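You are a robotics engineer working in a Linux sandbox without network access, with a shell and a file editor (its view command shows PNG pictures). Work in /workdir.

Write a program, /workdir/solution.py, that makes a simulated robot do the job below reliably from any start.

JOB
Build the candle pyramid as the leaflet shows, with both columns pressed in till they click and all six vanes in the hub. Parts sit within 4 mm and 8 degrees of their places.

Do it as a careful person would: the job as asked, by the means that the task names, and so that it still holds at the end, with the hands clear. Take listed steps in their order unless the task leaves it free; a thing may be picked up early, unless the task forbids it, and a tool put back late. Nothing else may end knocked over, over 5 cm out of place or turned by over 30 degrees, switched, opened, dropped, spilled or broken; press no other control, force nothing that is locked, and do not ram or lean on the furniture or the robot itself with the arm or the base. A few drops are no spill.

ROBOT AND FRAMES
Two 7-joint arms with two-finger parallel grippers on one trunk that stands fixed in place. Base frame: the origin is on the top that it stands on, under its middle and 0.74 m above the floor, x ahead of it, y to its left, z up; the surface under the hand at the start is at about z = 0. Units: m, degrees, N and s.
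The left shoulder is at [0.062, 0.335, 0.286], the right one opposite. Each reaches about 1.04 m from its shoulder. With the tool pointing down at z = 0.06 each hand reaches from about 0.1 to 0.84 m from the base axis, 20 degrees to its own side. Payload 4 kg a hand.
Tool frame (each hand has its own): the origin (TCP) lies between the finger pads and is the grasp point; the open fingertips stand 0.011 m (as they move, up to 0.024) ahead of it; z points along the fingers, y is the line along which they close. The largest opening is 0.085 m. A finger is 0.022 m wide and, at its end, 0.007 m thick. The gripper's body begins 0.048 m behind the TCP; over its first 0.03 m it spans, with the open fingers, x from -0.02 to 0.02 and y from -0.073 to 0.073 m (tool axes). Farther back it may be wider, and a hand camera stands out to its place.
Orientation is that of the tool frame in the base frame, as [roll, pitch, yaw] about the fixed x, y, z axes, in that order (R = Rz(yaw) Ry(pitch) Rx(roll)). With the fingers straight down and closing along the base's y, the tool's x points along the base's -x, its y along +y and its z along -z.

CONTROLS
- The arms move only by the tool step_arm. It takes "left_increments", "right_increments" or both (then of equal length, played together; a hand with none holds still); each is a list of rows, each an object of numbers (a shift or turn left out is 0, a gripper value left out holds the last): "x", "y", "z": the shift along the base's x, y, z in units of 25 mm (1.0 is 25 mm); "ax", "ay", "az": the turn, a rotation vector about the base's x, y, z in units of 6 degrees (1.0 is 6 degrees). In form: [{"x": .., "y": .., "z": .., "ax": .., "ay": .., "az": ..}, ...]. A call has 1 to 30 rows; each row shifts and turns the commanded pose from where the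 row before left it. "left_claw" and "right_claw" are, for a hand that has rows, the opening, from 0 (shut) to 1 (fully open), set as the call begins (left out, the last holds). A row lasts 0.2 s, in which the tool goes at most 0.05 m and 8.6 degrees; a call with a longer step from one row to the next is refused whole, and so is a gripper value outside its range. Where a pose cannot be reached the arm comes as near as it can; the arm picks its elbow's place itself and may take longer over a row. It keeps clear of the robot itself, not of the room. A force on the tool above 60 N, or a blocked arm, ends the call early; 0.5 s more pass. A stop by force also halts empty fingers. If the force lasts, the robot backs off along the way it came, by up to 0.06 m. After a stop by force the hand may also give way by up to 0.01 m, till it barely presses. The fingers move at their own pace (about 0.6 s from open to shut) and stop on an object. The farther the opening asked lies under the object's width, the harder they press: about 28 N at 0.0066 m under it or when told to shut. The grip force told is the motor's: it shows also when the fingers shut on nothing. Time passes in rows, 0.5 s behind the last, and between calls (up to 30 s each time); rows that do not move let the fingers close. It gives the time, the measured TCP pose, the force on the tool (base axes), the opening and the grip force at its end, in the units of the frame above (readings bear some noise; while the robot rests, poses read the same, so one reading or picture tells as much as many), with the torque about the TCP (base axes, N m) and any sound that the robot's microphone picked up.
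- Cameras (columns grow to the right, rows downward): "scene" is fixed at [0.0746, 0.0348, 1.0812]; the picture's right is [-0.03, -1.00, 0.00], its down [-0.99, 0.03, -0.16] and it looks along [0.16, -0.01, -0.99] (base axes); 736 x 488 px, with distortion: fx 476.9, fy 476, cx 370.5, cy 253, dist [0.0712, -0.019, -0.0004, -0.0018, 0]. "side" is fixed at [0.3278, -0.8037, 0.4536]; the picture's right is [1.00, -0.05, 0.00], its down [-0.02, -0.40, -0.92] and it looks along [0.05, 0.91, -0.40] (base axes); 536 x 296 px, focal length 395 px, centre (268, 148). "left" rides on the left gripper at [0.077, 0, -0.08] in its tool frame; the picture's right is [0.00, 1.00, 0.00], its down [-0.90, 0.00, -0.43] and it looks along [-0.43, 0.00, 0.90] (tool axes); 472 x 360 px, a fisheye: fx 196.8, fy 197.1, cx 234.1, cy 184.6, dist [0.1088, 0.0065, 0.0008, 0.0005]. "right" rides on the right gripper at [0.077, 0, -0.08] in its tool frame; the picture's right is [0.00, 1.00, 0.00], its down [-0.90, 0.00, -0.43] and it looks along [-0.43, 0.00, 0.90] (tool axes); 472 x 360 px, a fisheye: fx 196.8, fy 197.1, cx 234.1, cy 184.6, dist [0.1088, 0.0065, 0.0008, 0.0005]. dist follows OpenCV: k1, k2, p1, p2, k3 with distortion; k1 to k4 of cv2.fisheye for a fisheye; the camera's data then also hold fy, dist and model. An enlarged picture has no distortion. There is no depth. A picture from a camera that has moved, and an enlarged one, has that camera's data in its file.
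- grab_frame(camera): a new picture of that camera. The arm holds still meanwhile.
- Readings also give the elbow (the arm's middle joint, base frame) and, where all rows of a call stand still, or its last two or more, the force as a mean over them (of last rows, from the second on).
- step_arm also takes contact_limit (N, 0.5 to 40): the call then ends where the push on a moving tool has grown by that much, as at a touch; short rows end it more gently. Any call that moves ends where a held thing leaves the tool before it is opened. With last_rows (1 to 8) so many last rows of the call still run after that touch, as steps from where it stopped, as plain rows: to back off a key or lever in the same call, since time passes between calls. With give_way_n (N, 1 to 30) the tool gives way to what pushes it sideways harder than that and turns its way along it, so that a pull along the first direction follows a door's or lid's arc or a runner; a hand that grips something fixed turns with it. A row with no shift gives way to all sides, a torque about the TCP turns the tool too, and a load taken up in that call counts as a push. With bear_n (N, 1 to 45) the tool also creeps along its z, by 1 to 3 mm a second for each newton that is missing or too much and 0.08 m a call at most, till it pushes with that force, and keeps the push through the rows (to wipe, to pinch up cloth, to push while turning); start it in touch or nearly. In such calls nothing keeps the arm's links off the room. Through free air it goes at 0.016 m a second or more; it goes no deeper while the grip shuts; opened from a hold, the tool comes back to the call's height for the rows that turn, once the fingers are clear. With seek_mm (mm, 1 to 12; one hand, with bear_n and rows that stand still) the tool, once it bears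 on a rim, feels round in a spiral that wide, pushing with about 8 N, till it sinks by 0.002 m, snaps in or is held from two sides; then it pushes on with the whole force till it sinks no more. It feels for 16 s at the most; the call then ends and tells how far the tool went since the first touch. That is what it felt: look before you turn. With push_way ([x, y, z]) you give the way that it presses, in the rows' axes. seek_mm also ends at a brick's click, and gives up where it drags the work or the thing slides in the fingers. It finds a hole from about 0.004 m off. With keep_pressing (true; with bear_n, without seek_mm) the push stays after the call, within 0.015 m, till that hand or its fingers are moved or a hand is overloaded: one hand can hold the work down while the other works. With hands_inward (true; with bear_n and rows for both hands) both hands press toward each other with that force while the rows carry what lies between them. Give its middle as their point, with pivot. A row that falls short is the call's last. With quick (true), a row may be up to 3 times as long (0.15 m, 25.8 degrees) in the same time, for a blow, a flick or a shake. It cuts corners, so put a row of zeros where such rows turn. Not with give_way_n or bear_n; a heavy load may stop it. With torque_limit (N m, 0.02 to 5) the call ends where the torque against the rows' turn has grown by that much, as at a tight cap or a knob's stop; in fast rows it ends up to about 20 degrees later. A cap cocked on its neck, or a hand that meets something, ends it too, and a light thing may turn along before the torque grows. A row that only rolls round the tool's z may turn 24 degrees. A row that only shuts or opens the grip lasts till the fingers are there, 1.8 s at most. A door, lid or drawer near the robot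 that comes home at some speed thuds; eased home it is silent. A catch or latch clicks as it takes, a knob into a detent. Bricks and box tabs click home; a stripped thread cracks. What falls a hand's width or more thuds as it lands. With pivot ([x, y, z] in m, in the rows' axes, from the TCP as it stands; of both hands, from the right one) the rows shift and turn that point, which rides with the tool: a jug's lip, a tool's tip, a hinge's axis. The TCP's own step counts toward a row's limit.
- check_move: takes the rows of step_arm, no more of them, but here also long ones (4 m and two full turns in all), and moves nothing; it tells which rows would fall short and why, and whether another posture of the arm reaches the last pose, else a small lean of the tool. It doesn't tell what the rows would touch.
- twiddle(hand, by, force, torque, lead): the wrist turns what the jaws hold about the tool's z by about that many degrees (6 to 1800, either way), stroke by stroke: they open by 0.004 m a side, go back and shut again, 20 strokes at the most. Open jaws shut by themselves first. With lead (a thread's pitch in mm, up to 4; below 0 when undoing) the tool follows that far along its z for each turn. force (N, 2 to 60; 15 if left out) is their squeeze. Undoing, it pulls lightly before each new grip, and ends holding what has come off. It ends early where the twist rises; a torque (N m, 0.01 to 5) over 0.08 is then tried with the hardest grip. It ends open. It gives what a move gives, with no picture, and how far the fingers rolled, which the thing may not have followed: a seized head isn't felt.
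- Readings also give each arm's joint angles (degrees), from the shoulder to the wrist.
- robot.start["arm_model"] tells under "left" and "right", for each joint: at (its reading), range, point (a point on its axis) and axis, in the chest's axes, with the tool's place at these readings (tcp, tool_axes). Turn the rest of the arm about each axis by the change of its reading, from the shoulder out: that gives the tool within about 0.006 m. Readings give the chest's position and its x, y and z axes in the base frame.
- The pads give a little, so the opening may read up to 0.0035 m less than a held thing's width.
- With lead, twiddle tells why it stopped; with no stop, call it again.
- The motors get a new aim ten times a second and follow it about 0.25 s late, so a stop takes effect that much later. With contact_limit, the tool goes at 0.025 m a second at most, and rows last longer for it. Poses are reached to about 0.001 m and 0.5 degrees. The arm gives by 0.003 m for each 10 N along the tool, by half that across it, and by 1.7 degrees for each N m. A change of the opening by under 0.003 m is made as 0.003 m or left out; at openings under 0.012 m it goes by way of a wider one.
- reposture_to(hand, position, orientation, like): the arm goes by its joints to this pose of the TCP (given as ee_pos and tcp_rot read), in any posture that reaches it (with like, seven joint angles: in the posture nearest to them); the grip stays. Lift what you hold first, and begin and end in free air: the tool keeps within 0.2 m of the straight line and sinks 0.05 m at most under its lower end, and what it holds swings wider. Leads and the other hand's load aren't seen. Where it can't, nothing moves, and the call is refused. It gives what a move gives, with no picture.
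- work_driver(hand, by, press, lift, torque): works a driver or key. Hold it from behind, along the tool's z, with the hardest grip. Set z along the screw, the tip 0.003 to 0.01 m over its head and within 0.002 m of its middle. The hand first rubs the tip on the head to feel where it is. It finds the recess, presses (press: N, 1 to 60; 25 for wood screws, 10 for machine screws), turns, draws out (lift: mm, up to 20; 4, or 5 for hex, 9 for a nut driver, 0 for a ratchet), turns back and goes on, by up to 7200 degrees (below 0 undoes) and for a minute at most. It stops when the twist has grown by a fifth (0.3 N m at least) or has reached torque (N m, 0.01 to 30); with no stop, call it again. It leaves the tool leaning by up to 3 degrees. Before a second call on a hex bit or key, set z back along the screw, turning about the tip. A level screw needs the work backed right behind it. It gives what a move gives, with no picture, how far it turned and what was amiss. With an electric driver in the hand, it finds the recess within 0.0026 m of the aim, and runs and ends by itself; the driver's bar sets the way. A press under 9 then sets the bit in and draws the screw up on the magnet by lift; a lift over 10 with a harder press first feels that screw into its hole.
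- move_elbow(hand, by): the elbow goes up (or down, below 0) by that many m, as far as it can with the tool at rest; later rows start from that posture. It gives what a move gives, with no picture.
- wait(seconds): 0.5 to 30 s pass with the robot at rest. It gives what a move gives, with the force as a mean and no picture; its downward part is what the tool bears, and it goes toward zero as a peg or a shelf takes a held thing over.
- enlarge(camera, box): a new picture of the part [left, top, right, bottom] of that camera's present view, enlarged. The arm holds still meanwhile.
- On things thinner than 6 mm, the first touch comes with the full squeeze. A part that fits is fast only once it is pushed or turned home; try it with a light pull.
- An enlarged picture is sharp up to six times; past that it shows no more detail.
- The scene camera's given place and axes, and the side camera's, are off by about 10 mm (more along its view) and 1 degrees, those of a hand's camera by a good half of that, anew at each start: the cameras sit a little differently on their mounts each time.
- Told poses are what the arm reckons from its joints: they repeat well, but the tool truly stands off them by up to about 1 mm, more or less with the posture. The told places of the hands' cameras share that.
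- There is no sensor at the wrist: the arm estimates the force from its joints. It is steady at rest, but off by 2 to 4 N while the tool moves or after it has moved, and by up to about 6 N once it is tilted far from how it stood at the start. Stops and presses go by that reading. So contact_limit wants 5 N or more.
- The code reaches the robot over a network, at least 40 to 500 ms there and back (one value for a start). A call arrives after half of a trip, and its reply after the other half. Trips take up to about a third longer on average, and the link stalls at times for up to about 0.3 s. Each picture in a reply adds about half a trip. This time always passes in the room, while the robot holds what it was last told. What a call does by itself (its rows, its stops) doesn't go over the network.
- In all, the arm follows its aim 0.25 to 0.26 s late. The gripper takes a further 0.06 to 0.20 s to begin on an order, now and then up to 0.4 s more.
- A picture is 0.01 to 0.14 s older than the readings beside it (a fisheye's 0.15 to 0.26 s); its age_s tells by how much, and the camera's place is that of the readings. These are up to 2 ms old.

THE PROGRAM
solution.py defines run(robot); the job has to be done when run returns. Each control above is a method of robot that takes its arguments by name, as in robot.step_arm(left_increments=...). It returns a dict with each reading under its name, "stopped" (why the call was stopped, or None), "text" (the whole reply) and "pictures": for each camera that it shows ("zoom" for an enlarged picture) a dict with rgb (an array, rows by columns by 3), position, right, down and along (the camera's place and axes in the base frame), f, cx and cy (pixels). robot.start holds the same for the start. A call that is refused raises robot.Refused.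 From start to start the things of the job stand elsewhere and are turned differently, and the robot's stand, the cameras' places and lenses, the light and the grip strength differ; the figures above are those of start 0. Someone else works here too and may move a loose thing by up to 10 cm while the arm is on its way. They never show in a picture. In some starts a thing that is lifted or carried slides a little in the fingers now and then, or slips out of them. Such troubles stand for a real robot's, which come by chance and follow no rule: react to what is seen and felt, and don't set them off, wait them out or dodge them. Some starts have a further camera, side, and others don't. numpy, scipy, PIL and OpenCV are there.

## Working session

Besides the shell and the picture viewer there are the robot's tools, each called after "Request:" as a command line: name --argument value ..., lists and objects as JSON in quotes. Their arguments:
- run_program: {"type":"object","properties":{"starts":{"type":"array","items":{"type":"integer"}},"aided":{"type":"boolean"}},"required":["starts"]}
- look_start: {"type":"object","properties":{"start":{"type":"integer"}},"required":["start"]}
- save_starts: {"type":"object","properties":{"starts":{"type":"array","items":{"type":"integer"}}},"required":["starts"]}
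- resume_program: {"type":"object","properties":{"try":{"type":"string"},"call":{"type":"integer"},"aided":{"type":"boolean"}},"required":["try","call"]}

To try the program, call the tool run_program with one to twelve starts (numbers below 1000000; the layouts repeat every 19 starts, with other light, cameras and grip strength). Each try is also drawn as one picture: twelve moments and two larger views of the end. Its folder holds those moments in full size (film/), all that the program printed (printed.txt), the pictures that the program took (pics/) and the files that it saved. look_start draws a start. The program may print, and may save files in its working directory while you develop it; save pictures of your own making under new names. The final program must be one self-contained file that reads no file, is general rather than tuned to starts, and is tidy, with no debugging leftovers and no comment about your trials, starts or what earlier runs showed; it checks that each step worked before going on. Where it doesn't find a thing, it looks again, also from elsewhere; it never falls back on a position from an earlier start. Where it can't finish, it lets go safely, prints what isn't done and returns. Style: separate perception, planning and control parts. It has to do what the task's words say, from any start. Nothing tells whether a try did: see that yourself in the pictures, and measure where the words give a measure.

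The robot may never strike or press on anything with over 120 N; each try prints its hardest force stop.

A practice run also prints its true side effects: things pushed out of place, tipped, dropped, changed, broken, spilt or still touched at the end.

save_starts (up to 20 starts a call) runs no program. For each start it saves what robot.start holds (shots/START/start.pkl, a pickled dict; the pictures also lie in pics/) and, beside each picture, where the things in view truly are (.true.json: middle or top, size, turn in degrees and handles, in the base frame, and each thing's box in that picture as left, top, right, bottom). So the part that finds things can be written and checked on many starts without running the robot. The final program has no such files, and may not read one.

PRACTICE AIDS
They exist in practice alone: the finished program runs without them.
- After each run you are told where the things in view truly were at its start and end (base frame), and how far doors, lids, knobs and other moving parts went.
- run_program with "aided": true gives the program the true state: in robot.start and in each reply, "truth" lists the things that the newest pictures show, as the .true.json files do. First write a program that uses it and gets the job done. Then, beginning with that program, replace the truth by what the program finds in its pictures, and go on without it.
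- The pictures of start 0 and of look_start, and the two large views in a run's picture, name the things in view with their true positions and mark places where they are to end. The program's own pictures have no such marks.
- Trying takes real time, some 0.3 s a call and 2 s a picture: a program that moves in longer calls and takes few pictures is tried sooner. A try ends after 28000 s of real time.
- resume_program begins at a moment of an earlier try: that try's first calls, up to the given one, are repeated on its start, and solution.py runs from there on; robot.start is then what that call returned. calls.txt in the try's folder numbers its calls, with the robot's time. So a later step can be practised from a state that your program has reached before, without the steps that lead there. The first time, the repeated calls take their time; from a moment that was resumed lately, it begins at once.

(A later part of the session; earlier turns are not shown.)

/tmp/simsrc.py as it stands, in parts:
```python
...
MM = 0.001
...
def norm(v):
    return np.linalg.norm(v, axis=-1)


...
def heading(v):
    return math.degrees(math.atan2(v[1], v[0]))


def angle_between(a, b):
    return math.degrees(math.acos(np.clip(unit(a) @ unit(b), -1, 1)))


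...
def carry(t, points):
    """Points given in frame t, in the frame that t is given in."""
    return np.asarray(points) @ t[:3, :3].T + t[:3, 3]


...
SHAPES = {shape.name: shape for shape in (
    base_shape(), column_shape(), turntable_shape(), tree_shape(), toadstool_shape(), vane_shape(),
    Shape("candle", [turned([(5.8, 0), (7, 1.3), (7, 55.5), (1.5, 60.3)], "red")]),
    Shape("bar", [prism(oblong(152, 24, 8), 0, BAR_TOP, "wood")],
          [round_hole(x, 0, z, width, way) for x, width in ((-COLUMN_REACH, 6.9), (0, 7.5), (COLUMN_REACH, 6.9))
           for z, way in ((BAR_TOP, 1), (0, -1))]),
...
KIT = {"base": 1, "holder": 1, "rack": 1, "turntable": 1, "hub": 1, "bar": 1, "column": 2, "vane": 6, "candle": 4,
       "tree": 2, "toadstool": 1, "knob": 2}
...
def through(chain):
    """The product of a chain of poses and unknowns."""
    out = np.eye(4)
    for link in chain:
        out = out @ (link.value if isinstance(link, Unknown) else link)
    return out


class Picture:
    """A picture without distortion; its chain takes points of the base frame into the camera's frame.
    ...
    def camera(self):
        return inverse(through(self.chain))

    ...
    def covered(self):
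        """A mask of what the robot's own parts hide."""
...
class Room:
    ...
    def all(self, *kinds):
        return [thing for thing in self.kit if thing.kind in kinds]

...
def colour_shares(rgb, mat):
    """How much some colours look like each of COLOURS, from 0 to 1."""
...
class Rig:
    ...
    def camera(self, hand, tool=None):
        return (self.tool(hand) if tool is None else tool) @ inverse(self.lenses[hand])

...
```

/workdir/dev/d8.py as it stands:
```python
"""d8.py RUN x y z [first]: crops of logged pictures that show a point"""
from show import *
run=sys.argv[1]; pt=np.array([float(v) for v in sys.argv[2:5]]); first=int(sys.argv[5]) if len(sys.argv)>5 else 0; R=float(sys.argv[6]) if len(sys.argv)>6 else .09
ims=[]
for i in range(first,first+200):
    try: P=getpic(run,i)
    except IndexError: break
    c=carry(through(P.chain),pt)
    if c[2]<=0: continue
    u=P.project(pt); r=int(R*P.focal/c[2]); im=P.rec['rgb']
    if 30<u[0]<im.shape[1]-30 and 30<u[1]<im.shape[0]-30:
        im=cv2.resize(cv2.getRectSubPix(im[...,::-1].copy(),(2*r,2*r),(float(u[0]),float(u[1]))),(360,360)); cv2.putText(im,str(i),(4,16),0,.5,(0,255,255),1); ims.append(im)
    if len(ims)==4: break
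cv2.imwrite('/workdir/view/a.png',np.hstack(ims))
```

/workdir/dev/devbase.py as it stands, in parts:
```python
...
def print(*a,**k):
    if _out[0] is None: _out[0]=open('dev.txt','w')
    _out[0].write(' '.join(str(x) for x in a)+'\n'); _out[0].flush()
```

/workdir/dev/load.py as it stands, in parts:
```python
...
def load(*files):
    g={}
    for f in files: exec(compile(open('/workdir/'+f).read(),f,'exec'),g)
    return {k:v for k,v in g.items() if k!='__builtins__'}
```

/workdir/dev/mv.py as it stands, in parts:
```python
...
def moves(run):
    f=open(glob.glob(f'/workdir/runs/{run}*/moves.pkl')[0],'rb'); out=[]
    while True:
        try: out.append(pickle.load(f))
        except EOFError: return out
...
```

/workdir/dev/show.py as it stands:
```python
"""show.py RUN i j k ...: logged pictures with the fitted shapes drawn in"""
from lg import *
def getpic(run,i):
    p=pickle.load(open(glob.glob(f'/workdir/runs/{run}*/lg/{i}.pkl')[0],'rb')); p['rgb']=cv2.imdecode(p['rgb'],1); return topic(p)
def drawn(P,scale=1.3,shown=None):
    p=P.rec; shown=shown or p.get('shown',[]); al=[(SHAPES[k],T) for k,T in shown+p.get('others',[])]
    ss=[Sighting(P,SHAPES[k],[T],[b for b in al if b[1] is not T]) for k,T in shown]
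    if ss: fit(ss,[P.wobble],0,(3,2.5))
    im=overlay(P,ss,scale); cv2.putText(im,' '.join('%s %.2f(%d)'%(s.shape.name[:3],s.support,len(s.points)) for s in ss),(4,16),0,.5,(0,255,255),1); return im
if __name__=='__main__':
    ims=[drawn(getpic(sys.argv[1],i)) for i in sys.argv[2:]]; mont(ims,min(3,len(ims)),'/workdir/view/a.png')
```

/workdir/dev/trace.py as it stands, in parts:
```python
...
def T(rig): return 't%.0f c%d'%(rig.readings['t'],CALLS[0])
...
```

```bash
cd /workdir; cat src/i_control.py src/j_mover.py; sed -n 1,75p src/d_fit.py
```

```text
# ======================================================================================================================
# Control 1: the robot's calls
# ======================================================================================================================

class Setback(Exception):
    """A step didn't work out; it may be tried anew."""


class Refusal(Setback):
    """The robot wouldn't carry out a call."""


class Rig:
    """The two arms and their cameras. An aim is the pose that an arm was last told to keep."""

    def __init__(self, robot):
        start = robot.start
        self.robot, self.readings = robot, dict(start)
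        self.arms = {hand: Arm(start["arm_model"][hand], np.array(start["chest position"])) for hand in HANDS}
        self.lenses = {hand: inverse(MOUNT) for hand in HANDS}
        self.offsets = {hand: np.zeros(3) for hand in HANDS}
        self.aims = {hand: self.tool(hand) for hand in HANDS}
        self.clicks = 0

    def call(self, name, **arguments):
        try:
            reply = getattr(self.robot, name)(**arguments)
        except self.robot.Refused as refusal:
            raise Refusal(f"{name} was refused: {refusal}") from refusal
        self.readings.update(reply)
        self.clicks += bool(re.search("heard:.*(snap|click)", reply["text"]))
        return reply

    def tool(self, hand):
        rot = Rotation.from_euler("xyz", self.readings[hand + "_tcp_rot"], degrees=True).as_matrix()
        return pose(self.readings[hand + "_ee_pos"] + self.offsets[hand], rot)

    def joints(self, hand):
        return np.array(self.readings[hand + "_joint angles"], float)

    def opening(self, hand):
        return float(np.clip(self.readings[hand + "_opening"], 0, WIDEST))

    def force(self, hand):
        return np.array(self.readings[hand + "_wrist_force"])

    def camera(self, hand, tool=None):
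        return (self.tool(hand) if tool is None else tool) @ inverse(self.lenses[hand])

    @staticmethod
    def _rows(start, end, step):
        """Rows for a straight move that begins and ends gently; step is the longest shift of a row."""
        shift, twist = end[:3, 3] - start[:3, 3], rotation_vector(end[:3, :3] @ start[:3, :3].T)
        length = max(norm(shift) / step, norm(twist) / min(8.0, 2 + 180 * step))
        if length < 1e-3:
            return []
        for count in itertools.count(1):
            shares = np.minimum(np.minimum(np.arange(count) + 1, count - np.arange(count)) / 2.5, 1)
            if shares.sum() >= length:
                whole = np.concatenate([shift / 0.025, twist / 6])
                return [dict(zip(("x", "y", "z", "ax", "ay", "az"), (share * whole).tolist()))
                        for share in shares / shares.sum()]

    def _play(self, hand, stops, step, **options):
        poses = [self.aims[hand], *stops]
        rows = [row for a, b in zip(poses, poses[1:]) for row in self._rows(a, b, step)] + [{}]
        for first in range(0, len(rows), 30):
            stopped = self.call("step_arm", **{hand + "_increments": rows[first:first + 30]}, **options)["stopped"]
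            if stopped:
                self.aims[hand] = self.tool(hand)
                return stopped
        self.aims[hand] = poses[-1]
        return None

    def _off(self, hand, goal, distance, angle):
        miss = difference(goal, self.tool(hand))
        return norm(miss[:3]) > distance or math.degrees(norm(miss[3:])) > angle

    def glide(self, hand, stops, step=0.04, opening=None, **options):
        """Moves in straight lines through some tool poses; gives the reason if the move was stopped.

        The arm scatters round its aim, so a single reading mends the aim only in part.
        """
        if opening is not None:
            options[hand + "_claw"] = float(np.clip(opening / WIDEST, 0, 1))
        stopped = self._play(hand, stops, step, **options)
        if stops:
            share = 1.0 if self._off(hand, self.aims[hand], 1.5 * MM, 1.0) else 0.35
            self.aims[hand] = between(self.aims[hand], self.tool(hand), share)
        return stopped

    def settle(self, hand, goal, step=0.012, within=MM):
        """Goes to a pose nearby, again and again till it is hit well enough."""
        for _ in range(3):
            stopped = self.glide(hand, [goal], step)
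            if stopped:
                raise Setback(f"the {hand} hand was stopped: {stopped}")
            if not self._off(hand, goal, within, 1.0):
                return
        if self._off(hand, goal, within + 0.002, 3.0):
            raise Setback(f"the {hand} hand fell short")

    def press(self, hand, *goals):
        """Aims at poses that the tool may not reach, which makes the arm push, and lets off where the tool got to."""
        self._play(hand, goals, 0.0012)
        lag = (self.tool(hand)[2, 3] - self.aims[hand][2, 3]) * Z
        if lag[2] > 0.6 * MM:
            self._play(hand, [shifted(self.aims[hand], lag)], 0.003)

    def set_fingers(self, hand, opening):
        self.glide(hand, [], opening=opening)
        return self.opening(hand)

    def take_route(self, hand, steps, step=0.04):
        """Follows the steps of a route and checks that the tool got there; where it is stopped, it goes back a little."""
        for straight, group in itertools.groupby(steps, lambda s: s.ndim == 2):
            for stops in [list(group)] if straight else group:
                if straight:
                    trail = [self.tool(hand), *line(self.tool(hand), *stops)]
                    stopped = self.glide(hand, stops, step)
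                else:
                    trail = [self.arms[hand].tool(joints) for joints in np.linspace(self.joints(hand), stops, 40)]
                    stopped = self._reposture(hand, trail[-1], stops)
                if stopped:
                    reached = np.argmin([norm(difference(tool, self.tool(hand)) * np.repeat([1, 0.2], 3)) for tool in trail])
                    self.glide(hand, [trail[max(0, reached - 6)]], 0.02)
                if stopped or self._off(hand, trail[-1], 0.006, 3.0):
                    raise Setback(f"the {hand} hand didn't arrive: {stopped or 'it fell short'}")

    def _reposture(self, hand, goal, joints):
        angles = Rotation.from_matrix(goal[:3, :3]).as_euler("xyz", degrees=True)
        reply = self.call("reposture_to", hand=hand, position=goal[:3, 3].tolist(), orientation=angles.tolist(),
                          like=joints.tolist())
        self.aims[hand] = self.tool(hand)
        return reply["stopped"]

    def picture(self, hand, box, shift=0.25, twist=0.04):
        """An enlarged picture; its camera may be off by about that shift in mm and that twist."""
        data = self.call("enlarge", camera=hand, box=[int(round(side)) for side in box])["pictures"]["zoom"]
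        chain = [Unknown(np.eye(4), shift, twist), self.lenses[hand], inverse(self.tool(hand))]
        return Picture(data, chain, hand, self.cover(hand))

    def wide_pictures(self):
        """The data of new pictures from the scene camera and from both hands as they stand."""
        return [self.call("grab_frame", camera="scene")["pictures"]["scene"],
                *(self.call("enlarge", camera=hand, box=[70, 0, 400, 250])["pictures"]["zoom"] for hand in HANDS)]

    def cover(self, hand):
        """The parts of the robot that may stand in the view of a hand's camera, as (shape, pose)."""
        other = other_hand(hand)
        return [(gripper_shape(self.opening(hand), False), self.tool(hand)), (MAST, np.eye(4)),
                (gripper_shape(self.opening(other)), self.tool(other)),
                *((BALL, pose(at)) for at in self.arms[other].balls(self.joints(other))),
                *((PILLAR, pose(arm.shoulder * [1, 1, 0])) for arm in self.arms.values())]

    def picture_of(self, hand, points, margin, **doubt):
        """An enlarged picture that shows some points with a margin round them."""
        seen = carry(inverse(self.camera(hand)), points)
        pixels = fisheye_pixels(seen)
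        pad = margin * FISHEYE["focal"][0] / norm(seen).min()
        middle = np.clip((pixels.min(0) + pixels.max(0)) / 2, 60, FISHEYE["size"] - 50)
        half = np.clip((pixels.max(0) - pixels.min(0)) / 2 + pad, 36, 125)
        half = np.maximum(half, 0.75 * half.max())
        low, high = np.maximum(middle - half, [30, 0]), np.minimum(middle + half, FISHEYE["size"] - [30, 0])
        return self.picture(hand, [*low, *high], **doubt)


class Mover:
    """Brings the hands to poses by planned routes, and points their cameras.

    A load is what a hand holds, as points in its tool's frame. A claim is the tool poses that it is about to go to.
    """

    def __init__(self, rig, room):
        self.rig, self.room = rig, room
        self.loads, self.claims = {hand: None for hand in HANDS}, {hand: [] for hand in HANDS}
        self.failures = collections.Counter()

    def _cloud(self, hand, tool, joints):
        """An arm with its hand and load, as clouds."""
        load = self.loads[hand]
        return [(self.rig.arms[hand].balls(joints), Arm.GIRTHS + np.minimum(0.007 * np.arange(len(Arm.GIRTHS)), 0.02)),
                (carry(tool, gripper_shape(self.rig.opening(hand)).skin), 0.012),
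                *([] if load is None else [(carry(tool, load), 0.005)])]

    def body(self, hand):
        """An arm where it is and where it is about to be, as clouds."""
        rig, clouds = self.rig, []
        for tool in [rig.tool(hand), *self.claims[hand]]:
            path = rig.arms[hand].follow(rig.joints(hand), line(rig.tool(hand), tool))
            clouds += self._cloud(hand, tool, rig.joints(hand) if path is None else path[-1])
        return clouds

    def space(self, hand, but=(), alone=False):
        """What a hand has to keep clear of, leaving out some things; alone leaves out the other arm."""
        clouds = self.room.clouds(*but) + [arm.foot for arm in self.rig.arms.values()]
        clouds += [] if alone else self.body(other_hand(hand))
        return Space(self.rig.arms[hand], self.rig.joints(hand), clouds, self.room.limits())

    def planner(self, *but):
        return Planner({hand: self.space(hand, but, alone=True) for hand in HANDS}, self.failures)

    def _try_route(self, hand, stops, opening=0.0):
        space, alone, load = self.space(hand), self.space(hand, alone=True), self.loads[hand]
        span = max(self.rig.opening(hand), opening)
        if any(space.hand_gap(stop, span) < min(0.01, alone.hand_gap(stop, span)) for stop in stops):
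            return False
        floor = 0.025 + max((t.corners[:, 2].max() for t in self.room.things if t.state == LOOSE), default=0)
        with contextlib.suppress(Refusal):
            if route := space.route(stops, span, load, min(floor, 0.22)):
                self.rig.take_route(hand, route, 0.04 if load is None else 0.028)
                return True
        return False

    def go(self, hand, stops, opening=0.0):
        """Goes to the first stop, so that the others can be reached from there; whether there was a way.

        If there is none at first, the other arm makes way, and then this one starts anew from its own side.
        """
        if self._try_route(hand, stops, opening):
            return True
        posture, _ = self.space(hand, alone=True).posture(stops)
        if posture is None:
            return False
        wanted = [cloud for stop in stops for cloud in self._cloud(hand, stop, posture)]
        return any(self.park(*how) and self._try_route(hand, stops, opening) for how in ((other_hand(hand), wanted), (hand,)))

    def park(self, hand, wanted=()):
        """Takes a hand up and out to its own side, well clear of the other arm and of some clouds that it wants."""
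        side, space = heading(self.rig.tool(hand)[:3, 0]), self.space(hand)
        later = Space(space.arm, space.joints, [*wanted, *self.body(other_hand(hand))], space.walls)
        across = (0.16, 0.24, 0.12) if hand == "left" else (1.15, 1.05, 1.25)
        tools = [pose(self.room.spot(back, left, height), hand_turn(way)) for left in across
                 for back in (0.33, 0.42, 0.24) for height in (0.36, 0.48) for way in (side, 0, 180, 90, -90)]

        def rest_of_cost(tool):
            posture, cost = space.posture([tool])
            if posture is None or space.hand_gap(tool, WIDEST) < 0.025:
                return math.inf
            return cost + 3000 * (0.08 - later.hand_gap(tool, WIDEST) - later.arm_gap(posture))

        ways = cheapest_first(((0.1 * abs(wrap(heading(t[:3, 0]) - side)) + 100 * t[2, 3], t) for t in tools), rest_of_cost)
        return any(self._try_route(hand, [tool]) for _, tool in itertools.islice(ways, 0, 12, 2))

    def within_reach(self, hand):
        """A quick test of whether a hand can stand at a tool pose."""
        space, opening = self.space(hand), self.rig.opening(hand)
        return lambda tool: space.arm.postures(tool) is not None and space.hand_gap(tool, opening) > 0.025

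    def aim(self, hand, target, views):
        """Points a camera at a target from the best that can be reached of some (heading, elevation, distance, cost).

        The other arm makes way if it must, unless it holds something.
        """
        for _ in range(2):
            space, fits, failed = self.space(hand), self.within_reach(hand), []
            for _, tool in cheapest_first(((cost, view_pose(target, *view)) for *view, cost in views),
                                          lambda t: 0.7 * space.posture([t])[1] if fits(t) else math.inf):
                if len(failed) < 7 and all(norm(tool[:3, 3] - place) > 0.07 for place in failed):
                    if self._try_route(hand, [tool]):
                        return True
                    failed.append(tool[:3, 3])
            if self.loads[other_hand(hand)] is not None or not self.park(other_hand(hand)):
                break
        return False


# ======================================================================================================================
# Perception 1: fitting shapes to the edges in pictures
# ======================================================================================================================

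GLARE, SEEN = 0.8, 0.38


class Unknown:
    """A pose to be estimated. Its doubt is given as shifts in mm and turns in degrees, in its parent's axes."""

    def __init__(self, value, shift, twist):
        self.value, self.prior = value.copy(), value.copy()
        doubt = np.concatenate([np.broadcast_to(shift, 3) * MM, np.radians(np.broadcast_to(twist, 3))])
        self.weight = np.kron(np.eye(2), value[:3, :3]) / doubt[:, None]
        self.spread = np.linalg.inv(self.weight.T @ self.weight)

    def keep(self):
        """Makes what the last fit found the prior of the next one, with a little doubt added."""
        doubt = np.repeat([0.15 * MM, math.radians(0.03)], 3)
        self.prior, self.weight = self.value, np.linalg.cholesky(np.linalg.inv(self.spread + np.diag(doubt ** 2))).T


def through(chain):
    """The product of a chain of poses and unknowns."""
    out = np.eye(4)
    for link in chain:
        out = out @ (link.value if isinstance(link, Unknown) else link)
    return out


class Picture:
    """A picture without distortion; its chain takes points of the base frame into the camera's frame.

    The chain's first link is the camera's wobble. The cover is the robot's own parts, as (shape, pose).
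    """

    GRAIN = 100

    def __init__(self, data, chain, hand, cover=()):
        self.chain, self.hand, self.cover = chain, hand, list(cover)
        self.focal, self.centre = data["f"], np.array([data["cx"], data["cy"]])
        self.size = np.array(data["rgb"].shape[1::-1])
        self.smooth = cv2.GaussianBlur(data["rgb"].astype(np.int16) * self.GRAIN, (0, 0), 0.9)

    @property
    def wobble(self):
        return self.chain[0]

    @property
    def camera(self):
        return inverse(through(self.chain))

    def pixels(self, seen):
        """Where points of the camera's frame lie in the picture."""
        return self.focal * seen[..., :2] / np.maximum(seen[..., 2:], 1e-3) + self.centre

    def project(self, points):
        return self.pixels(carry(through(self.chain), points))

    def shows(self, pixels, border=3):
        return ((pixels > border) & (pixels < self.size - 1 - border)).all(-1)

    def sample(self, pixels, image=None):
        grid = pixels.astype(np.float32)
        return cv2.remap(self.smooth if image is None else image, grid[..., 0], grid[..., 1], cv2.INTER_LINEAR,
                         borderMode=cv2.BORDER_REPLICATE) / np.float32(self.GRAIN)

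    def flow(self):
        """Each pixel's edge as its doubled angle's cosine and sine, faded where it is weak, and its brightening."""
        image = cv2.GaussianBlur(self.smooth / np.float32(self.GRAIN), (0, 0), 0.9)
        gx, gy = (cv2.Sobel(image, cv2.CV_32F, *d) / 8 for d in ((1, 0), (0, 1)))
        xx, yy, xy = (gx * gx).sum(2), (gy * gy).sum(2), (gx * gy).sum(2)
```

```bash
cd /workdir/dev; cat > /tmp/a.py <<'E'
import pickle,numpy as np
f=open('/workdir/runs/027_start44/moves.pkl','rb')
while True:
    try: c,name,a,q0,T0,q1,st=pickle.load(f)
    except EOFError: break
    if 274<=c<=283: print(c,name,{k:(len(v) if isinstance(v,list) else round(v*85,1) if 'claw' in k else v) for k,v in a.items()},(T0['right'][:3,3]*1000).round(1),T0['right'][:3,:3].T.round(2).tolist())
E
python3 /tmp/a.py; grep -n '"tree"' -B1 -A6 ../src/c_kit.py | head -50; python3 d8.py 027_start44 0.315 -0.52 0.02 76 0.07
```

```text
274 step_arm {'right_increments': 28} [308.  -76.9 237.5] [[0.25, -0.97, 0.0], [-0.97, -0.25, 0.0], [-0.0, -0.0, -1.0]]
275 step_arm {'right_increments': 1, 'right_claw': 43.9} [ 319.2 -463.7   77.8] [[-0.07, 0.99, -0.14], [0.98, 0.04, -0.22], [-0.21, -0.15, -0.97]]
277 step_arm {'right_increments': 2} [ 319.2 -463.7   77.8] [[-0.07, 0.99, -0.14], [0.98, 0.04, -0.22], [-0.21, -0.15, -0.97]]
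278 step_arm {'right_increments': 11, 'contact_limit': 9} [ 320.3 -464.8   77.8] [[-0.07, 0.99, -0.14], [0.98, 0.04, -0.22], [-0.21, -0.15, -0.97]]
279 step_arm {'right_increments': 5} [ 312.4 -470.7   41.2] [[-0.07, 0.99, -0.14], [0.98, 0.04, -0.22], [-0.21, -0.15, -0.97]]
280 step_arm {'right_increments': 1, 'right_claw': 0.0} [ 311.  -471.6   34.4] [[-0.07, 0.99, -0.14], [0.98, 0.04, -0.22], [-0.21, -0.15, -0.97]]
281 step_arm {'right_increments': 1, 'right_claw': 21.8} [ 311.  -471.6   34.4] [[-0.07, 0.99, -0.14], [0.98, 0.04, -0.22], [-0.21, -0.15, -0.97]]
282 step_arm {'right_increments': 10} [ 311.  -471.6   34.4] [[-0.07, 0.99, -0.14], [0.98, 0.04, -0.22], [-0.21, -0.15, -0.97]]
283 step_arm {'right_increments': 30} [ 315.2 -468.3   69.4] [[-0.07, 0.99, -0.14], [0.98, 0.04, -0.22], [-0.21, -0.15, -0.97]]
45-             [(6.4, 36.5), (6.4, 38.5), (1.1, 53.3)]]
46:    return Shape("tree", [pin(6, 0, 8, "wood"), turned([(7.4, FIGURE_PEG), (7.4, 16.2)], "bark"),
47-                          *(turned(tier, "green") for tier in tiers)])
48-
49-
50-def toadstool_shape():
51-    return Shape("toadstool", [pin(6, 0, 8, "wood"), turned([(7.4, FIGURE_PEG), (5.8, 27)], "white"),
52-                               turned([(10.6, 27)] + rounded(10.6, 27.4, 0, 80, 7, 0.73), "red")])
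--
76-KIT = {"base": 1, "holder": 1, "rack": 1, "turntable": 1, "hub": 1, "bar": 1, "column": 2, "vane": 6, "candle": 4,
77:       "tree": 2, "toadstool": 1, "knob": 2}
78-HOLE_PERIODS = {"base": 180, "turntable": 120, "hub": 60}
79-OUTLINE_PERIODS = {"holder": 180, "rack": 180, "bar": 180, "vane": 360}
80-RESTS = {"base": [(0, 0)], "holder": [(0, 0)], "rack": [(0, 0)], "turntable": [(0, 0), (0, 31), (0, 103)],
81-         "hub": [(0, 0), (0, 180), (0, 90)], "bar": [(0, 0), (90, 0)], "column": [(0, 0), (0, 90)],
82-         "vane": [(-34, 9), (0, 0), (89, 0), (-89, 0), (150, 0)], "candle": [(0, 0), (0, 90)],
83:         "tree": [(0, 0), (0, 99), (0, 72)], "toadstool": [(0, 0), (0, 81), (0, 180)], "knob": [(0, 0), (0, 180)]}
84-
85-
86-def resting(kind, roll, pitch, level=0.0):
87-    """The pose of a part that rests at some level, with its middle over the origin."""
88-    rot, shape = turn(Y, pitch) @ turn(X, roll), SHAPES[kind]
89-    return pose([*-(rot @ shape.middle)[:2], level - (shape.corners @ rot[2]).min()], rot)
```

```bash
cd /workdir/dev; cat trace.py | cut -c1-220; sed -n 75,110p ../src/d_fit.py; cat ed.py; cat ../src/a_geometry.py | sed -n 1,149p | grep -n "^def \|^[A-Z]"
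```

```text
import copy, os
def mm(v): return (np.asarray(v)*1e3).round(1)
def wrapm(cls,name,after=None,before=None):
    f=getattr(cls,name)
    def g(self,*a,**k):
        c=before(self,*a,**k) if before else None
        r=f(self,*a,**k)
        if after: after(self,r,c,*a,**k)
        return r
    setattr(cls,name,g)
VERB=[2]
def T(rig): return 't%.0f c%d'%(rig.readings['t'],CALLS[0])
CPU=[0]
def a_plan(s,r,c,scout,p):
    print('\nPLAN',T(s.rig),p.part.kind,mm(p.part.middle),'lean %.0f'%lean(p.part.pose),p.hand,type(p.seat).__name__,'cost %.0f/%.0f'%(p.grasp.cost,p.cost),'tilt %.0f side %.0f'%(180-lean(p.part.pose@p.tool),heading((p.p
wrapm(Fitter,'__init__',a_plan)
wrapm(Scout,'confirm',lambda s,r,c,h,p:print(' confirm %.2f'%p.score,mm(p.middle-c[0]),'%.1f'%np.degrees(norm(difference(c[1],p.pose)[3:])),'pic',len(LOG)-1),lambda s,h,p:(TAG.__setitem__(0,'confirm'),p.middle,p.pose)[1:
def a_meas(s,r,c,part,chain,stage,places,hands,reach,*a):
    P=through(chain)
    print(' meas',''.join(h[0] for h in hands),'sup %.2f %.2f %.2f'%r,'part',dd(c[0],P).round(1),'guide',dd(c[1],stage.pose).round(1),'off',mm(P[:3,3]-stage.pose[:3,3]),'%.1f'%np.degrees(norm(difference(stage.nearest(P),
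    G=Places.under(stage.guides)
    for p in LOG[-len(hands):]: p['shown']=[(part.kind,P)]+[(g.kind,g.pose) for g in G]; p['others']=[(t.kind,t.pose) for t in s.room.things if t is not part and t not in G]; p['before']=c[0]
wrapm(Scout,'measure',a_meas,lambda s,part,chain,stage,*a:(TAG.__setitem__(0,'meas'),through(chain),stage.pose)[1:])
def a_insp(s,r,c,seats,*a):
    print('INSPECT',T(s.rig),'pics',c,'..',len(LOG)-1,'cpu %.0f'%time.process_time())
    for p in LOG[c:]: p['shown']=[(t.kind,t.pose) for t in s.room.things if t.lineage[0].kind=='base']; p['others']=[(t.kind,t.pose) for t in s.room.things if t.lineage[0].kind!='base']
    for q in seats:
        if q.part: print('   ',q.part.kind,dd(q.nearest(q.part.pose),q.part.pose).round(1),'%.2f'%q.part.score,q.pushes_due or '')
wrapm(Scout,'inspect',a_insp,lambda s,*a:(TAG.__setitem__(0,'inspect'),len(LOG))[1])
wrapm(Room,'lose',None,lambda s,t:print(' LOSE',t.kind,t.state,mm(t.middle)))
def a_watch(s,r,c,hand,part,stage,*a):
    d=s.rig.camera(other_hand(hand))[:3,3]-stage.mouths().mean(0); print(' watch',r,T(s.rig),'side %.0f (own %.0f) elev %.0f dist %.2f cpu %.1f'%(heading(d),heading(s.rig.tool(hand)[:3,0]),90-angle_between(d,Z),norm(d),t
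wrapm(Scout,'watch',a_watch,lambda s,*a:time.process_time())
wrapm(Fitter,'pick',lambda s,r,c:print(' picked',T(s.rig),'opening',mm(s.rig.opening(s.hand))))
def a_press(s,r,c,hand,goal,*a): print('  press',T(s),'asked',mm(goal[2,3]-c[2,3]),'got',mm(s.tool(hand)[:3,3]-c[:3,3]),'Fmax',FMAX[0],'F',s.force(hand),'tw' if a else '')
wrapm(Rig,'press',a_press,lambda s,hand,*a:s.tool(hand))
wrapm(Fitter,'_enter',lambda s,r,c,st:print(' entered',T(s.rig),'off',mm(s.part.pose[:3,3]-st.pose[:3,3])))
wrapm(Fitter,'insert',lambda s,r,c,st:print(' inserted',T(s.rig),'clicked',s.clicked,'off',mm(s.part.pose[:3,3]-st.pose[:3,3]),'F',s.rig.force(s.hand)))
wrapm(Mover,'park',lambda s,r,c,h,*a:print(' park',h,r,T(s.rig)))
def a_play(s,r,c,hand,stops,step,**k):
    if step==.0012: FMAX[0]=s.force(hand)
FMAX=[0]; wrapm(Rig,'_play',a_play)
def a_glide(s,r,c,hand,stops,step=.04,*a,**k):
    if VERB[0]>2 and stops and step<.02: print('    glide',mm(stops[-1][:3,3]-c[:3,3]),'miss',mm(s.tool(hand)[:3,3]-stops[-1][:3,3]),'%.2f'%np.degrees(norm(difference(stops[-1],s.tool(hand))[3:])),'F',s.force(hand))
wrapm(Rig,'glide',a_glide,lambda s,hand,*a,**k:s.tool(hand))
def a_survey(s,r,c,*a):
    print('SURVEY',T(s.rig),'lost',[t.kind for t in s.room.kit if t.state==LOST],' '.join('%s%.0f'%(t.kind[:2],100*t.score) for t in s.room.things),'cpu %.0f'%time.process_time())
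for n in('first_survey','survey','search'): wrapm(Scout,n,a_survey,lambda s,*a:TAG.__setitem__(0,'survey'))
def a_study(s,r,c,k,*a):
    print(' STUDY',T(s.rig),mm(k.middle),'lean %.0f heading %.0f'%(lean(k.pose),heading(k.pose[:3,2])),'pics',c,'..',len(LOG)-1)
    for p in LOG[c:]: p['shown']=[('knob',k.pose)]; p['others']=[(t.kind,t.pose) for t in s.room.things if t is not k]
wrapm(Scout,'_study_knob',a_study,lambda s,k,*a:len(LOG))
def state(job):
    """the world model, for resuming"""
    pack=lambda t:None if t is None else job.room.kit.index(t)
    return dict(kit=[(t.pose,t.score,t.state,None) for t in job.room.kit],walls=job.room.walls,clutter=job.room.clutter,lenses=job.rig.lenses,offsets=job.rig.offsets,mats=job.scout.mats,seats=[[pack(s.part) for s in g] f
def restore(job,S):
    kit=job.room.kit
    for t,(p,sc,st,c) in zip(kit,S['kit']): t.pose,t.score,t.state=p,sc,st
    job.room.walls,job.room.clutter,job.rig.lenses,job.rig.offsets,job.scout.mats=S['walls'],S['clutter'],S['lenses'],S['offsets'],S['mats']
    for g,ps in zip(job.steps,S['seats']):
        for s,p in zip(g,ps):
            if p is not None: s.book(kit[p])
    CALLS[0]=S['call']; job.rig.aims={h:job.rig.tool(h) for h in HANDS}
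def b_fit(s,*a):
    os.makedirs('st',exist_ok=True); S=state(s); S['clutter']=S['clutter'].astype(np.float32); pickle.dump(S,open('st/%d.pkl'%CALLS[0],'wb')); flush()
def flush():
    os.makedirs('lg',exist_ok=True)
    for i,p in enumerate(LOG):
        if p is not None: pickle.dump(p,open('lg/%d.pkl'%i,'wb')); LOG[i]=None
wrapm(Job,'advance',None,b_fit)
RESUME=None
if os.path.exists('/workdir/dev/resume.txt'): RESUME=open('/workdir/dev/resume.txt').read().split()
_run=run
def run(robot):
    t0=time.time()
    try:
        if RESUME:
            S=pickle.load(open(f'/workdir/runs/{RESUME[0]}/st/{RESUME[1]}.pkl','rb')); robot.start={**S['readings'],**robot.start}
            globals()['find_walls']=lambda d:S['walls']; robot.start['pictures']={'scene':None}
            Scout.first_survey=lambda s,*a:None
            _init=Job.__init__
            def init(s,*r): _init(s,*r); restore(s,S)
            Job.__init__=init
        _run(robot)
    except Exception: print(traceback.format_exc())
    flush(); print('END real %.0f cpu %.0f calls %d'%(time.time()-t0,time.process_time(),CALLS[0]))
        xx, yy, xy = (gx * gx).sum(2), (gy * gy).sum(2), (gx * gy).sum(2)
        fade = 1 / (xx + yy + 6 * np.median(xx + yy) + 6)
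        root = np.sqrt(fade / 3)
        flow = np.dstack([(xx - yy) * fade, 2 * xy * fade, gx.sum(2) * root, gy.sum(2) * root])
        return (flow * self.GRAIN).round().astype(np.int8)

    def covered(self):
        """A mask of what the robot's own parts hide."""
        mask = np.zeros(self.size[::-1], np.uint8)
        for shape, where in self.cover:
            for solid in shape.solids:
                seen = carry(through(self.chain) @ where, solid.corners)
                if (seen[:, 2] > 0.01).sum() > 2:
                    cv2.fillConvexPoly(mask, cv2.convexHull(self.pixels(seen[seen[:, 2] > 0.01]).astype(np.int32)), 1)
        return cv2.dilate(mask, np.ones((9, 9), np.uint8)) > 0


class Sighting:
    """A shape in a picture. The chain places it in the base frame; blockers are (shape, pose) that may hide it."""

    def __init__(self, picture, shape, chain, blockers=()):
        self.picture, self.shape, self.chain = picture, shape, picture.chain + list(chain)
        eye, middle = picture.camera[:3, 3], carry(through(chain), shape.middle)[None]
        self.blockers = [(other, where) for other, where in [*picture.cover, *blockers] if len(
            near_rays(eye, middle, carry(where, other.middle), other.radius + shape.radius + 0.02))]
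        self.offset = np.zeros(2)
        self.points = self.normals = self.targets = np.zeros((0, 3))
        self.support = 0.0

    def unblocked(self, points):
        """Which points of the base frame no blocker hides."""
        eye, clear = self.picture.camera[:3, 3], np.ones(len(points), bool)
        for other, where in self.blockers:
            back = inverse(where)
            clear[clear] = ~other.hides(carry(back, eye), carry(back, points[clear]), 0.7 * MM)
        return clear
def path(f): return '/workdir/'+(f if '/' in f else f'src/{f}.py')
def sub(f,a,b):
    f=path(f); s=open(f).read(); assert s.count(a)==1,(f,s.count(a),a); open(f,'w').write(s.replace(a,b))
def cut(f,a,b,new):
    """replace from the start of a up to (not including) b"""
    f=path(f); s=open(f).read(); i=s.index(a); j=s.index(b,i) if b else len(s); open(f,'w').write(s[:i]+new+s[j:])
3:The file has these parts, in this order: geometry, the shapes of the kit, perception, planning, control, the job.
4:Lengths are in metres and angles in degrees, unless a name or a docstring says otherwise.
25:MM = 0.001
26:X, Y, Z = np.eye(3)
27:HANDS = ("left", "right")
30:def unit(v):
35:def norm(v):
39:def wrap(angle, period=360.0):
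43:def heading(v):
47:def angle_between(a, b):
51:def turn(axis, angle):
59:def turn_onto(a, b):
67:def rotation_vector(rot):
71:def pose(place=(0, 0, 0), rot=None):
79:def spin(angle):
84:def inverse(t):
88:def carry(t, points):
93:def shifted(t, by):
97:def swung(t, pivot, angle):
102:def nudged(t, step):
107:def difference(a, b):
113:def between(a, b, share):
118:def lean(t):
123:def ring(radius, count, phase=0.0, z=0.0):
128:def thinned(points, spacing):
133:def raised(t, height):
138:def line(*stops):
148:def other_hand(hand):
```

```bash
cd /workdir/dev; cat > tr1.py <<'E'
from show import *
import pickle,time
class Grid:
    CELL,LEVEL=5*MM,5*MM
    def __init__(s,low,high): s.low=np.floor(np.array(low[:2])/s.CELL)*s.CELL; s.count=np.ceil((np.array(high[:2])-s.low)/s.CELL).astype(int)
    def H(s,p,h):
        cells=np.array([[0,s.CELL,s.low[0]],[s.CELL,0,s.low[1]],[0,0,h],[0,0,1]]); lens=np.array([[p.focal,0,p.centre[0]],[0,p.focal,p.centre[1]],[0,0,1]])
        return lens@through(p.chain)[:3]@cells
    def heights(s,pts):
        c=np.round((pts[:,:2]-s.low)/s.CELL).astype(int); ok=((c>=0)&(c<s.count)).all(1); h=np.zeros(s.count); np.maximum.at(h,tuple(c[ok].T),pts[ok,2]); return h
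def sure(p,mats,place,tol):
    sh=colour_shares(p.smooth/np.float32(Picture.GRAIN),mats[p.hand])
    cl=np.dstack([sh[...,0],np.maximum(sh[...,1],sh[...,5]),sh[...,2]])>0.75
    k=int(2*tol*p.focal/norm(p.camera[:3,3]-place))|1
    return cv2.erode((cl&~p.covered()[...,None]).astype(np.uint8),cv2.getStructuringElement(cv2.MORPH_ELLIPSE,(k,k)))
def lowered(clutter,fixed,pics,mats,place,tol=.003):
    g=Grid(place-.2,place+.2); h=g.heights(clutter); solid=g.heights(fixed); ims=[sure(p,mats,place,tol) for p in pics]; first=[i.copy() for i in ims]
    for level in np.arange(.28,0,-g.LEVEL):
        shown=np.any([cv2.warpPerspective(im,g.H(p,level),g.count[::-1].tolist(),flags=cv2.INTER_NEAREST|cv2.WARP_INVERSE_MAP) for p,im in zip(pics,ims)],0)
        empty=shown[...,0]|(shown.sum(-1)>1)
        h[empty&(np.abs(h-level)<.6*g.LEVEL)]=level-g.LEVEL
        filled=(np.maximum(h,solid)>level-MM).astype(np.uint8)
        if filled.any():
            for p,im in zip(pics,ims): im[cv2.warpPerspective(filled,g.H(p,level),p.size.tolist(),flags=cv2.INTER_NEAREST)>0]=0
    return g,h,first
def table(g,h,x0,x1,y0,y1):
    ix=lambda x:int(round((x-g.low[0])/g.CELL)); iy=lambda y:int(round((y-g.low[1])/g.CELL))
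    ys=np.arange(y0,y1,-.01); print('     ',' '.join('%3d'%(-y*1000) for y in ys))
    for x in np.arange(x0,x1,-.01): print('%4d '%round(x*1000),' '.join('%3d'%round(1000*h[ix(x):ix(x)+2,iy(y):iy(y)+2].max()) for y in ys).replace('  0','  .'))
if __name__=='__main__':
    run,call=sys.argv[1:3]; S=pickle.load(open(f'/workdir/runs/{run}/st/{call}.pkl','rb')); place=np.array([.31,-.52,0.])
    kinds=[k for k,n in KIT.items() for _ in range(n)]
    fixed=np.vstack([carry(p,SHAPES[k].skin) for k,(p,*_) in zip(kinds,S['kit'])])
    pics=[getpic(run,i) for i in sys.argv[3:]]
    for p in pics: d=p.camera[:3,3]-place; print('view',round(heading(d)),round(90-angle_between(d,Z)),'%.2f'%norm(d),p.focal,p.size)
    t=time.process_time(); g,h,first=lowered(S['clutter'],fixed,pics,S['mats'],place); print(time.process_time()-t); table(g,h,.48,.23,-.49,-.68)
    tiles=[cv2.resize(a,(360,300)) for p,f in zip(pics,first) for a in [np.ascontiguousarray(p.rgb[...,::-1])]]; t2=[cv2.resize(np.ascontiguousarray(f[...,[1,0,2]]*255),(360,300)) for f in first]
    cv2.imwrite('/workdir/view/a.png',np.vstack([np.hstack(tiles),np.hstack(t2)]))
E
PYTHONPATH=.:$PYTHONPATH python3 tr1.py 027_start44 289 77 78 79
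```

```text
view -159 67 0.41 494.2 [472 472]
view -23 66 0.41 494.2 [472 472]
view 87 62 0.43 495.4 [472 472]
0.18925360300000005
      490 500 510 520 530 540 550 560 570 580 590 600 610 620 630 640 650 660 670 680
 480   35  95 115 115  45  40 110 115 110  60  55  65 115 115 110  70  60 115 115 130
 470  105 130 130 130  55  55 120 120 120  65  85 130 130 130 110  85 130 130 130 130
 460  105 130 130 115  65  65 125 125 125 110 110 130 130 130 110  95 130 130 130 130
 450   75 110 120  65  75  75 130 130 130 130 125 125 120 110  95  85  70  60  45  35
 440   55  90 100 125  80  80 130 130 130 130 130 130 120 110  95  85  70  60  45  35
 430   -5   .   .   .  -5   .   .   .   .   .   .   .   .   .  -5  -5   .   .   .   .
 420   -5  -5  -5  -5  -5  -5  -5  -5  -5  -5  -5  -5  -5  -5  -5  -5  -5  -5   .   .
 410   -5  -5  -5  -5  -5  -5  -5  -5  -5  -5  -5  -5  -5  -5   .  -5  -5   .   .   .
 400   -5  -5  -5  -5  -5  -5  -5  -5  -5  -5  -5  -5  -5  -5   .  -5  -5  -5  -5   .
 390   -5  -5  -5  -5  -5  -5  -5  -5  -5  -5  -5  -5  -5  -5  -5  -5  -5  -5  -5  -5
 380   -5  -5  -5  -5  30  30  30  30  50  60  60  60  55  55  55  50  35  25  -5  -5
 370   -5  -5  -5  35  45  45  45 120 120 120 115 105  95  75  65  45  40  25  10  -5
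 360   -5  -5  -5  40  60 115 125 130 130 130 120 105  85  80  65  55  40  25  10  -5
 350   -5  -5  -5  50 125 125 130 130 130 130 120 100  95  80  65  55  40  25  10  -5
 340   -5  -5   . 120 130 130 130 130 130 130 120 105  95  80  65  55  40  25  10  -5
 330   -5   .  -5   . 120 130 130 130 130 125 120 105  85  75  65  55  40  25  10  -5
 320   -5   .   .   . 110 125 130 130 130 130 120 105  95  80  65  55  40  25  10  -5
 310   -5   .   .  85 100 115 130 130 130 125 120 105  95  80  65  55  40  25  10  -5
 300   -5   .   .  60  95 115 120 120 120 115 115 105  95  80  65  55  40  25  10  -5
 290   -5   .   .  60  85 105 105 110 100 105 105 100  95  70  65  55  40  25  10  -5
 280   -5   .   .  60  85  90  90  90  90  85  90  90  85  80  65  55  40  25  10  -5
 270   -5  -5  -5  55  70  70  70  70  65  55  50  70  70  70  60  55  40  25  10  -5
 260   -5  -5  -5  15  50  50  50  50  50  50  50  50  50  50  50  45  40  25  10  -5
 250   -5  -5  -5  -5  -5   .   .   .   .   .   .   .  30  30  30  30  30  25  -5  -5
 240   -5  -5  -5  -5  -5  -5  -5  -5  -5  -5  -5  -5  -5  -5  -5  -5  -5  -5  -5  -5
```

View /workdir/view/a.png

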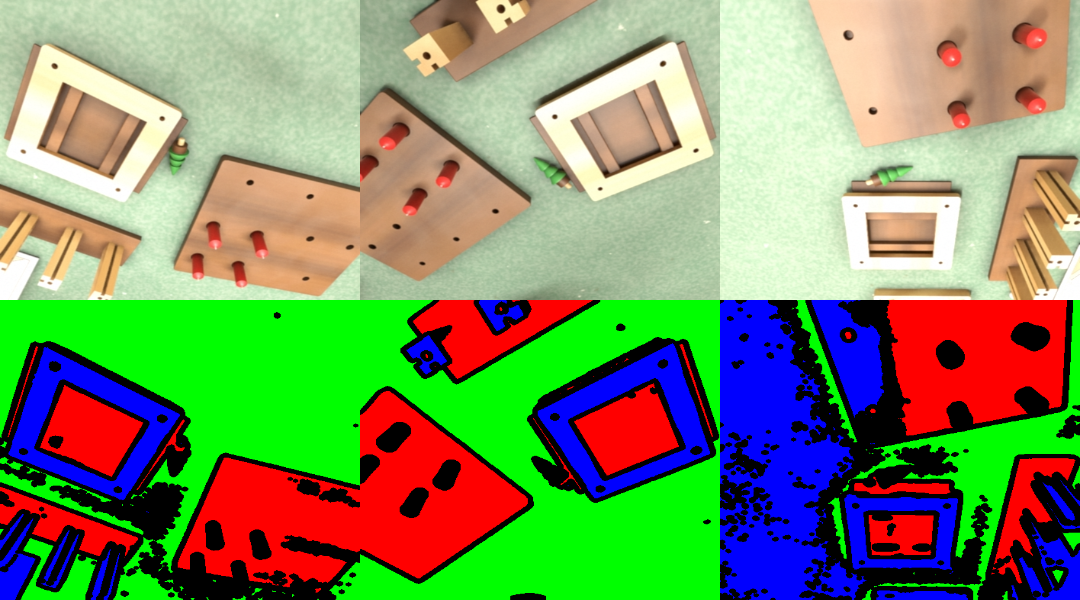

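```bash
cd /workdir/dev; cat > tr2.py <<'E'
from tr1 import *
def floors(g,pics,heights,win=9,floor=4.):
    greys=[np.dstack([cv2.GaussianBlur(p.smooth[...,1]/np.float32(Picture.GRAIN),(0,0),1.2),~p.covered()]).astype(np.float32) for p in pics]
    box=lambda a:cv2.blur(a,(win,win)); sc=[]
    for h in heights:
        fl=[cv2.warpPerspective(im,g.H(p,h),g.count[::-1].tolist(),flags=cv2.INTER_LINEAR|cv2.WARP_INVERSE_MAP) for p,im in zip(pics,greys)]
        d=[f[...,0]-cv2.GaussianBlur(f[...,0],(0,0),1.5) for f in fl]
        s=np.min([box(a*b)/np.sqrt((box(a*a)+floor)*(box(b*b)+floor)) for a,b in itertools.combinations(d,2)],0)
        sc.append(s*(np.min([box(f[...,1]) for f in fl],0)>.99))
    return np.array(sc)
def trim(clutter,pics,place,thr=.6,**k):
    Grid.CELL=2.5*MM; g=Grid(place-.16,place+.16); hs=np.arange(0,.155,.005); sc=floors(g,pics,hs,**k)
    best=np.where(sc.max(0)>thr,sc.argmax(0),-9); through_=[np.zeros(p.size[::-1],np.uint8) for p in pics]; free=[]
    for l,h in enumerate(hs):
        free.append(np.any([cv2.warpPerspective(m,g.H(p,h),g.count[::-1].tolist(),flags=cv2.INTER_NEAREST|cv2.WARP_INVERSE_MAP) for p,m in zip(pics,through_)],0))
        for p,m in zip(pics,through_): m|=cv2.warpPerspective((best==l).astype(np.uint8),g.H(p,h),p.size.tolist(),flags=cv2.INTER_NEAREST)
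    free=np.array(free); carved=np.where(free.any(0),free.argmax(0)*.005,1.)
    h0=ndimage.maximum_filter(g.heights(clutter),2); h=ndimage.grey_opening(np.minimum(h0,carved),3)
    return g,h0,h,best*.005,sc.max(0)
def paint(a,top=.14): 
    im=cv2.applyColorMap((np.clip(a/top,0,1)*255).astype(np.uint8),cv2.COLORMAP_JET); im[a<0]=0; return cv2.resize(im[::-1,::-1],(390,390),interpolation=cv2.INTER_NEAREST)
if __name__=='__main__':
    run,call=sys.argv[1:3]; S=pickle.load(open(f'/workdir/runs/{run}/st/{call}.pkl','rb')); place=np.array([.31,-.50,0.])
    pics=[getpic(run,i) for i in sys.argv[3:]]
    t=time.process_time(); g,h0,h,best,sc=trim(S['clutter'],pics,place); print(time.process_time()-t)
    for x in np.arange(.46,.24,-.01): print('%4d '%round(x*1000),' '.join('%3d'%round(1000*h[int((x-g.low[0])/g.CELL):,int((y-g.low[1])/g.CELL):][:4,:4].max()) for y in np.arange(-.49,-.66,-.01)).replace('  0','  .'))
    cv2.imwrite('/workdir/view/a.png',np.hstack([paint(h0),paint(best),paint(sc,1),paint(h)]))
E
PYTHONPATH=.:$PYTHONPATH python3 tr2.py 027_start44 289 77 78 79
```

```text
0.110174188
 460  105 130 130 130 110 110 130 130 130 110 130 130 130 130 110 130 130 130
 450  105 130 130 130 120 120 130 130 130 130 130 130 130 130 110 130 130 130
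 440  105 130 130  65  80 115 130 130 130 130 130 130 120 110  95  85  70  60
 430  105 125  25  10  30  55  75  75  65  95 125 125 120 110  95  85  70  60
 420    .   .   .   .   .   .   .   .   .   .   .   .   .   .   .   .   .   .
 410    .   .   .   .   .   .   .   .   .   .   .   .   .   .   .   .   .   .
 400    .   .   .   .   .   .   .   .   .   .   .   .   .   .   .   .   .   .
 390    .   .   .   .   .   .   .   .   .   .   .   .   .   .   .   .   .   .
 380    .   .   .   .  30  30  30  30  30  30  30  30  30  35  35  30  30  25
 370    .   .   .  25  35  30  30  30  30  30  30  30  30  35  35  30  30  25
 360    .   .   .  25  30  30  30  30  30  30  30  35  40  35  35  30  30  25
 350    .   .   .  25  25  30  30  30  30  30  30  35  40  35  35  30  35  25
 340    .   .   .  25  25  30  30  30  25  30  30  30  25  30  30  30  35  25
 330    .   .   .   .  25  30  30  20   5  35  35  20  15  40  40  30  35  25
 320    .   .   .   .  25  25  30  20   5  35  35  20  15  40  40  30  35  25
 310    .   .   .  40  35  25  30  20   5  30  30  15  15  40  40  30  35  25
 300    .   .   .  40  35  30  35  40  30  35  30  20  15  40  40  30  35  25
 290    .   .   .  35  30  30  35  40  30  30  35  35  35  35  35  30  35  25
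 280    .   .   .  25  25  30  30  30  30  35  35  40  40  35  35  30  35  25
 270    .   .   .  25  30  30  30  30  30  30  30  30  30  30  30  30  30  25
 260    .   .   .  15  30  30  30  30  30  30  30  30  30  30  30  30  30  25
 250    .   .   .   .   .   .   .   .   .   .   .  30  30  30  30  30  30  25
 240    .   .   .   .   .   .   .   .   .   .   .   .   .   .   .   .   .   .
```

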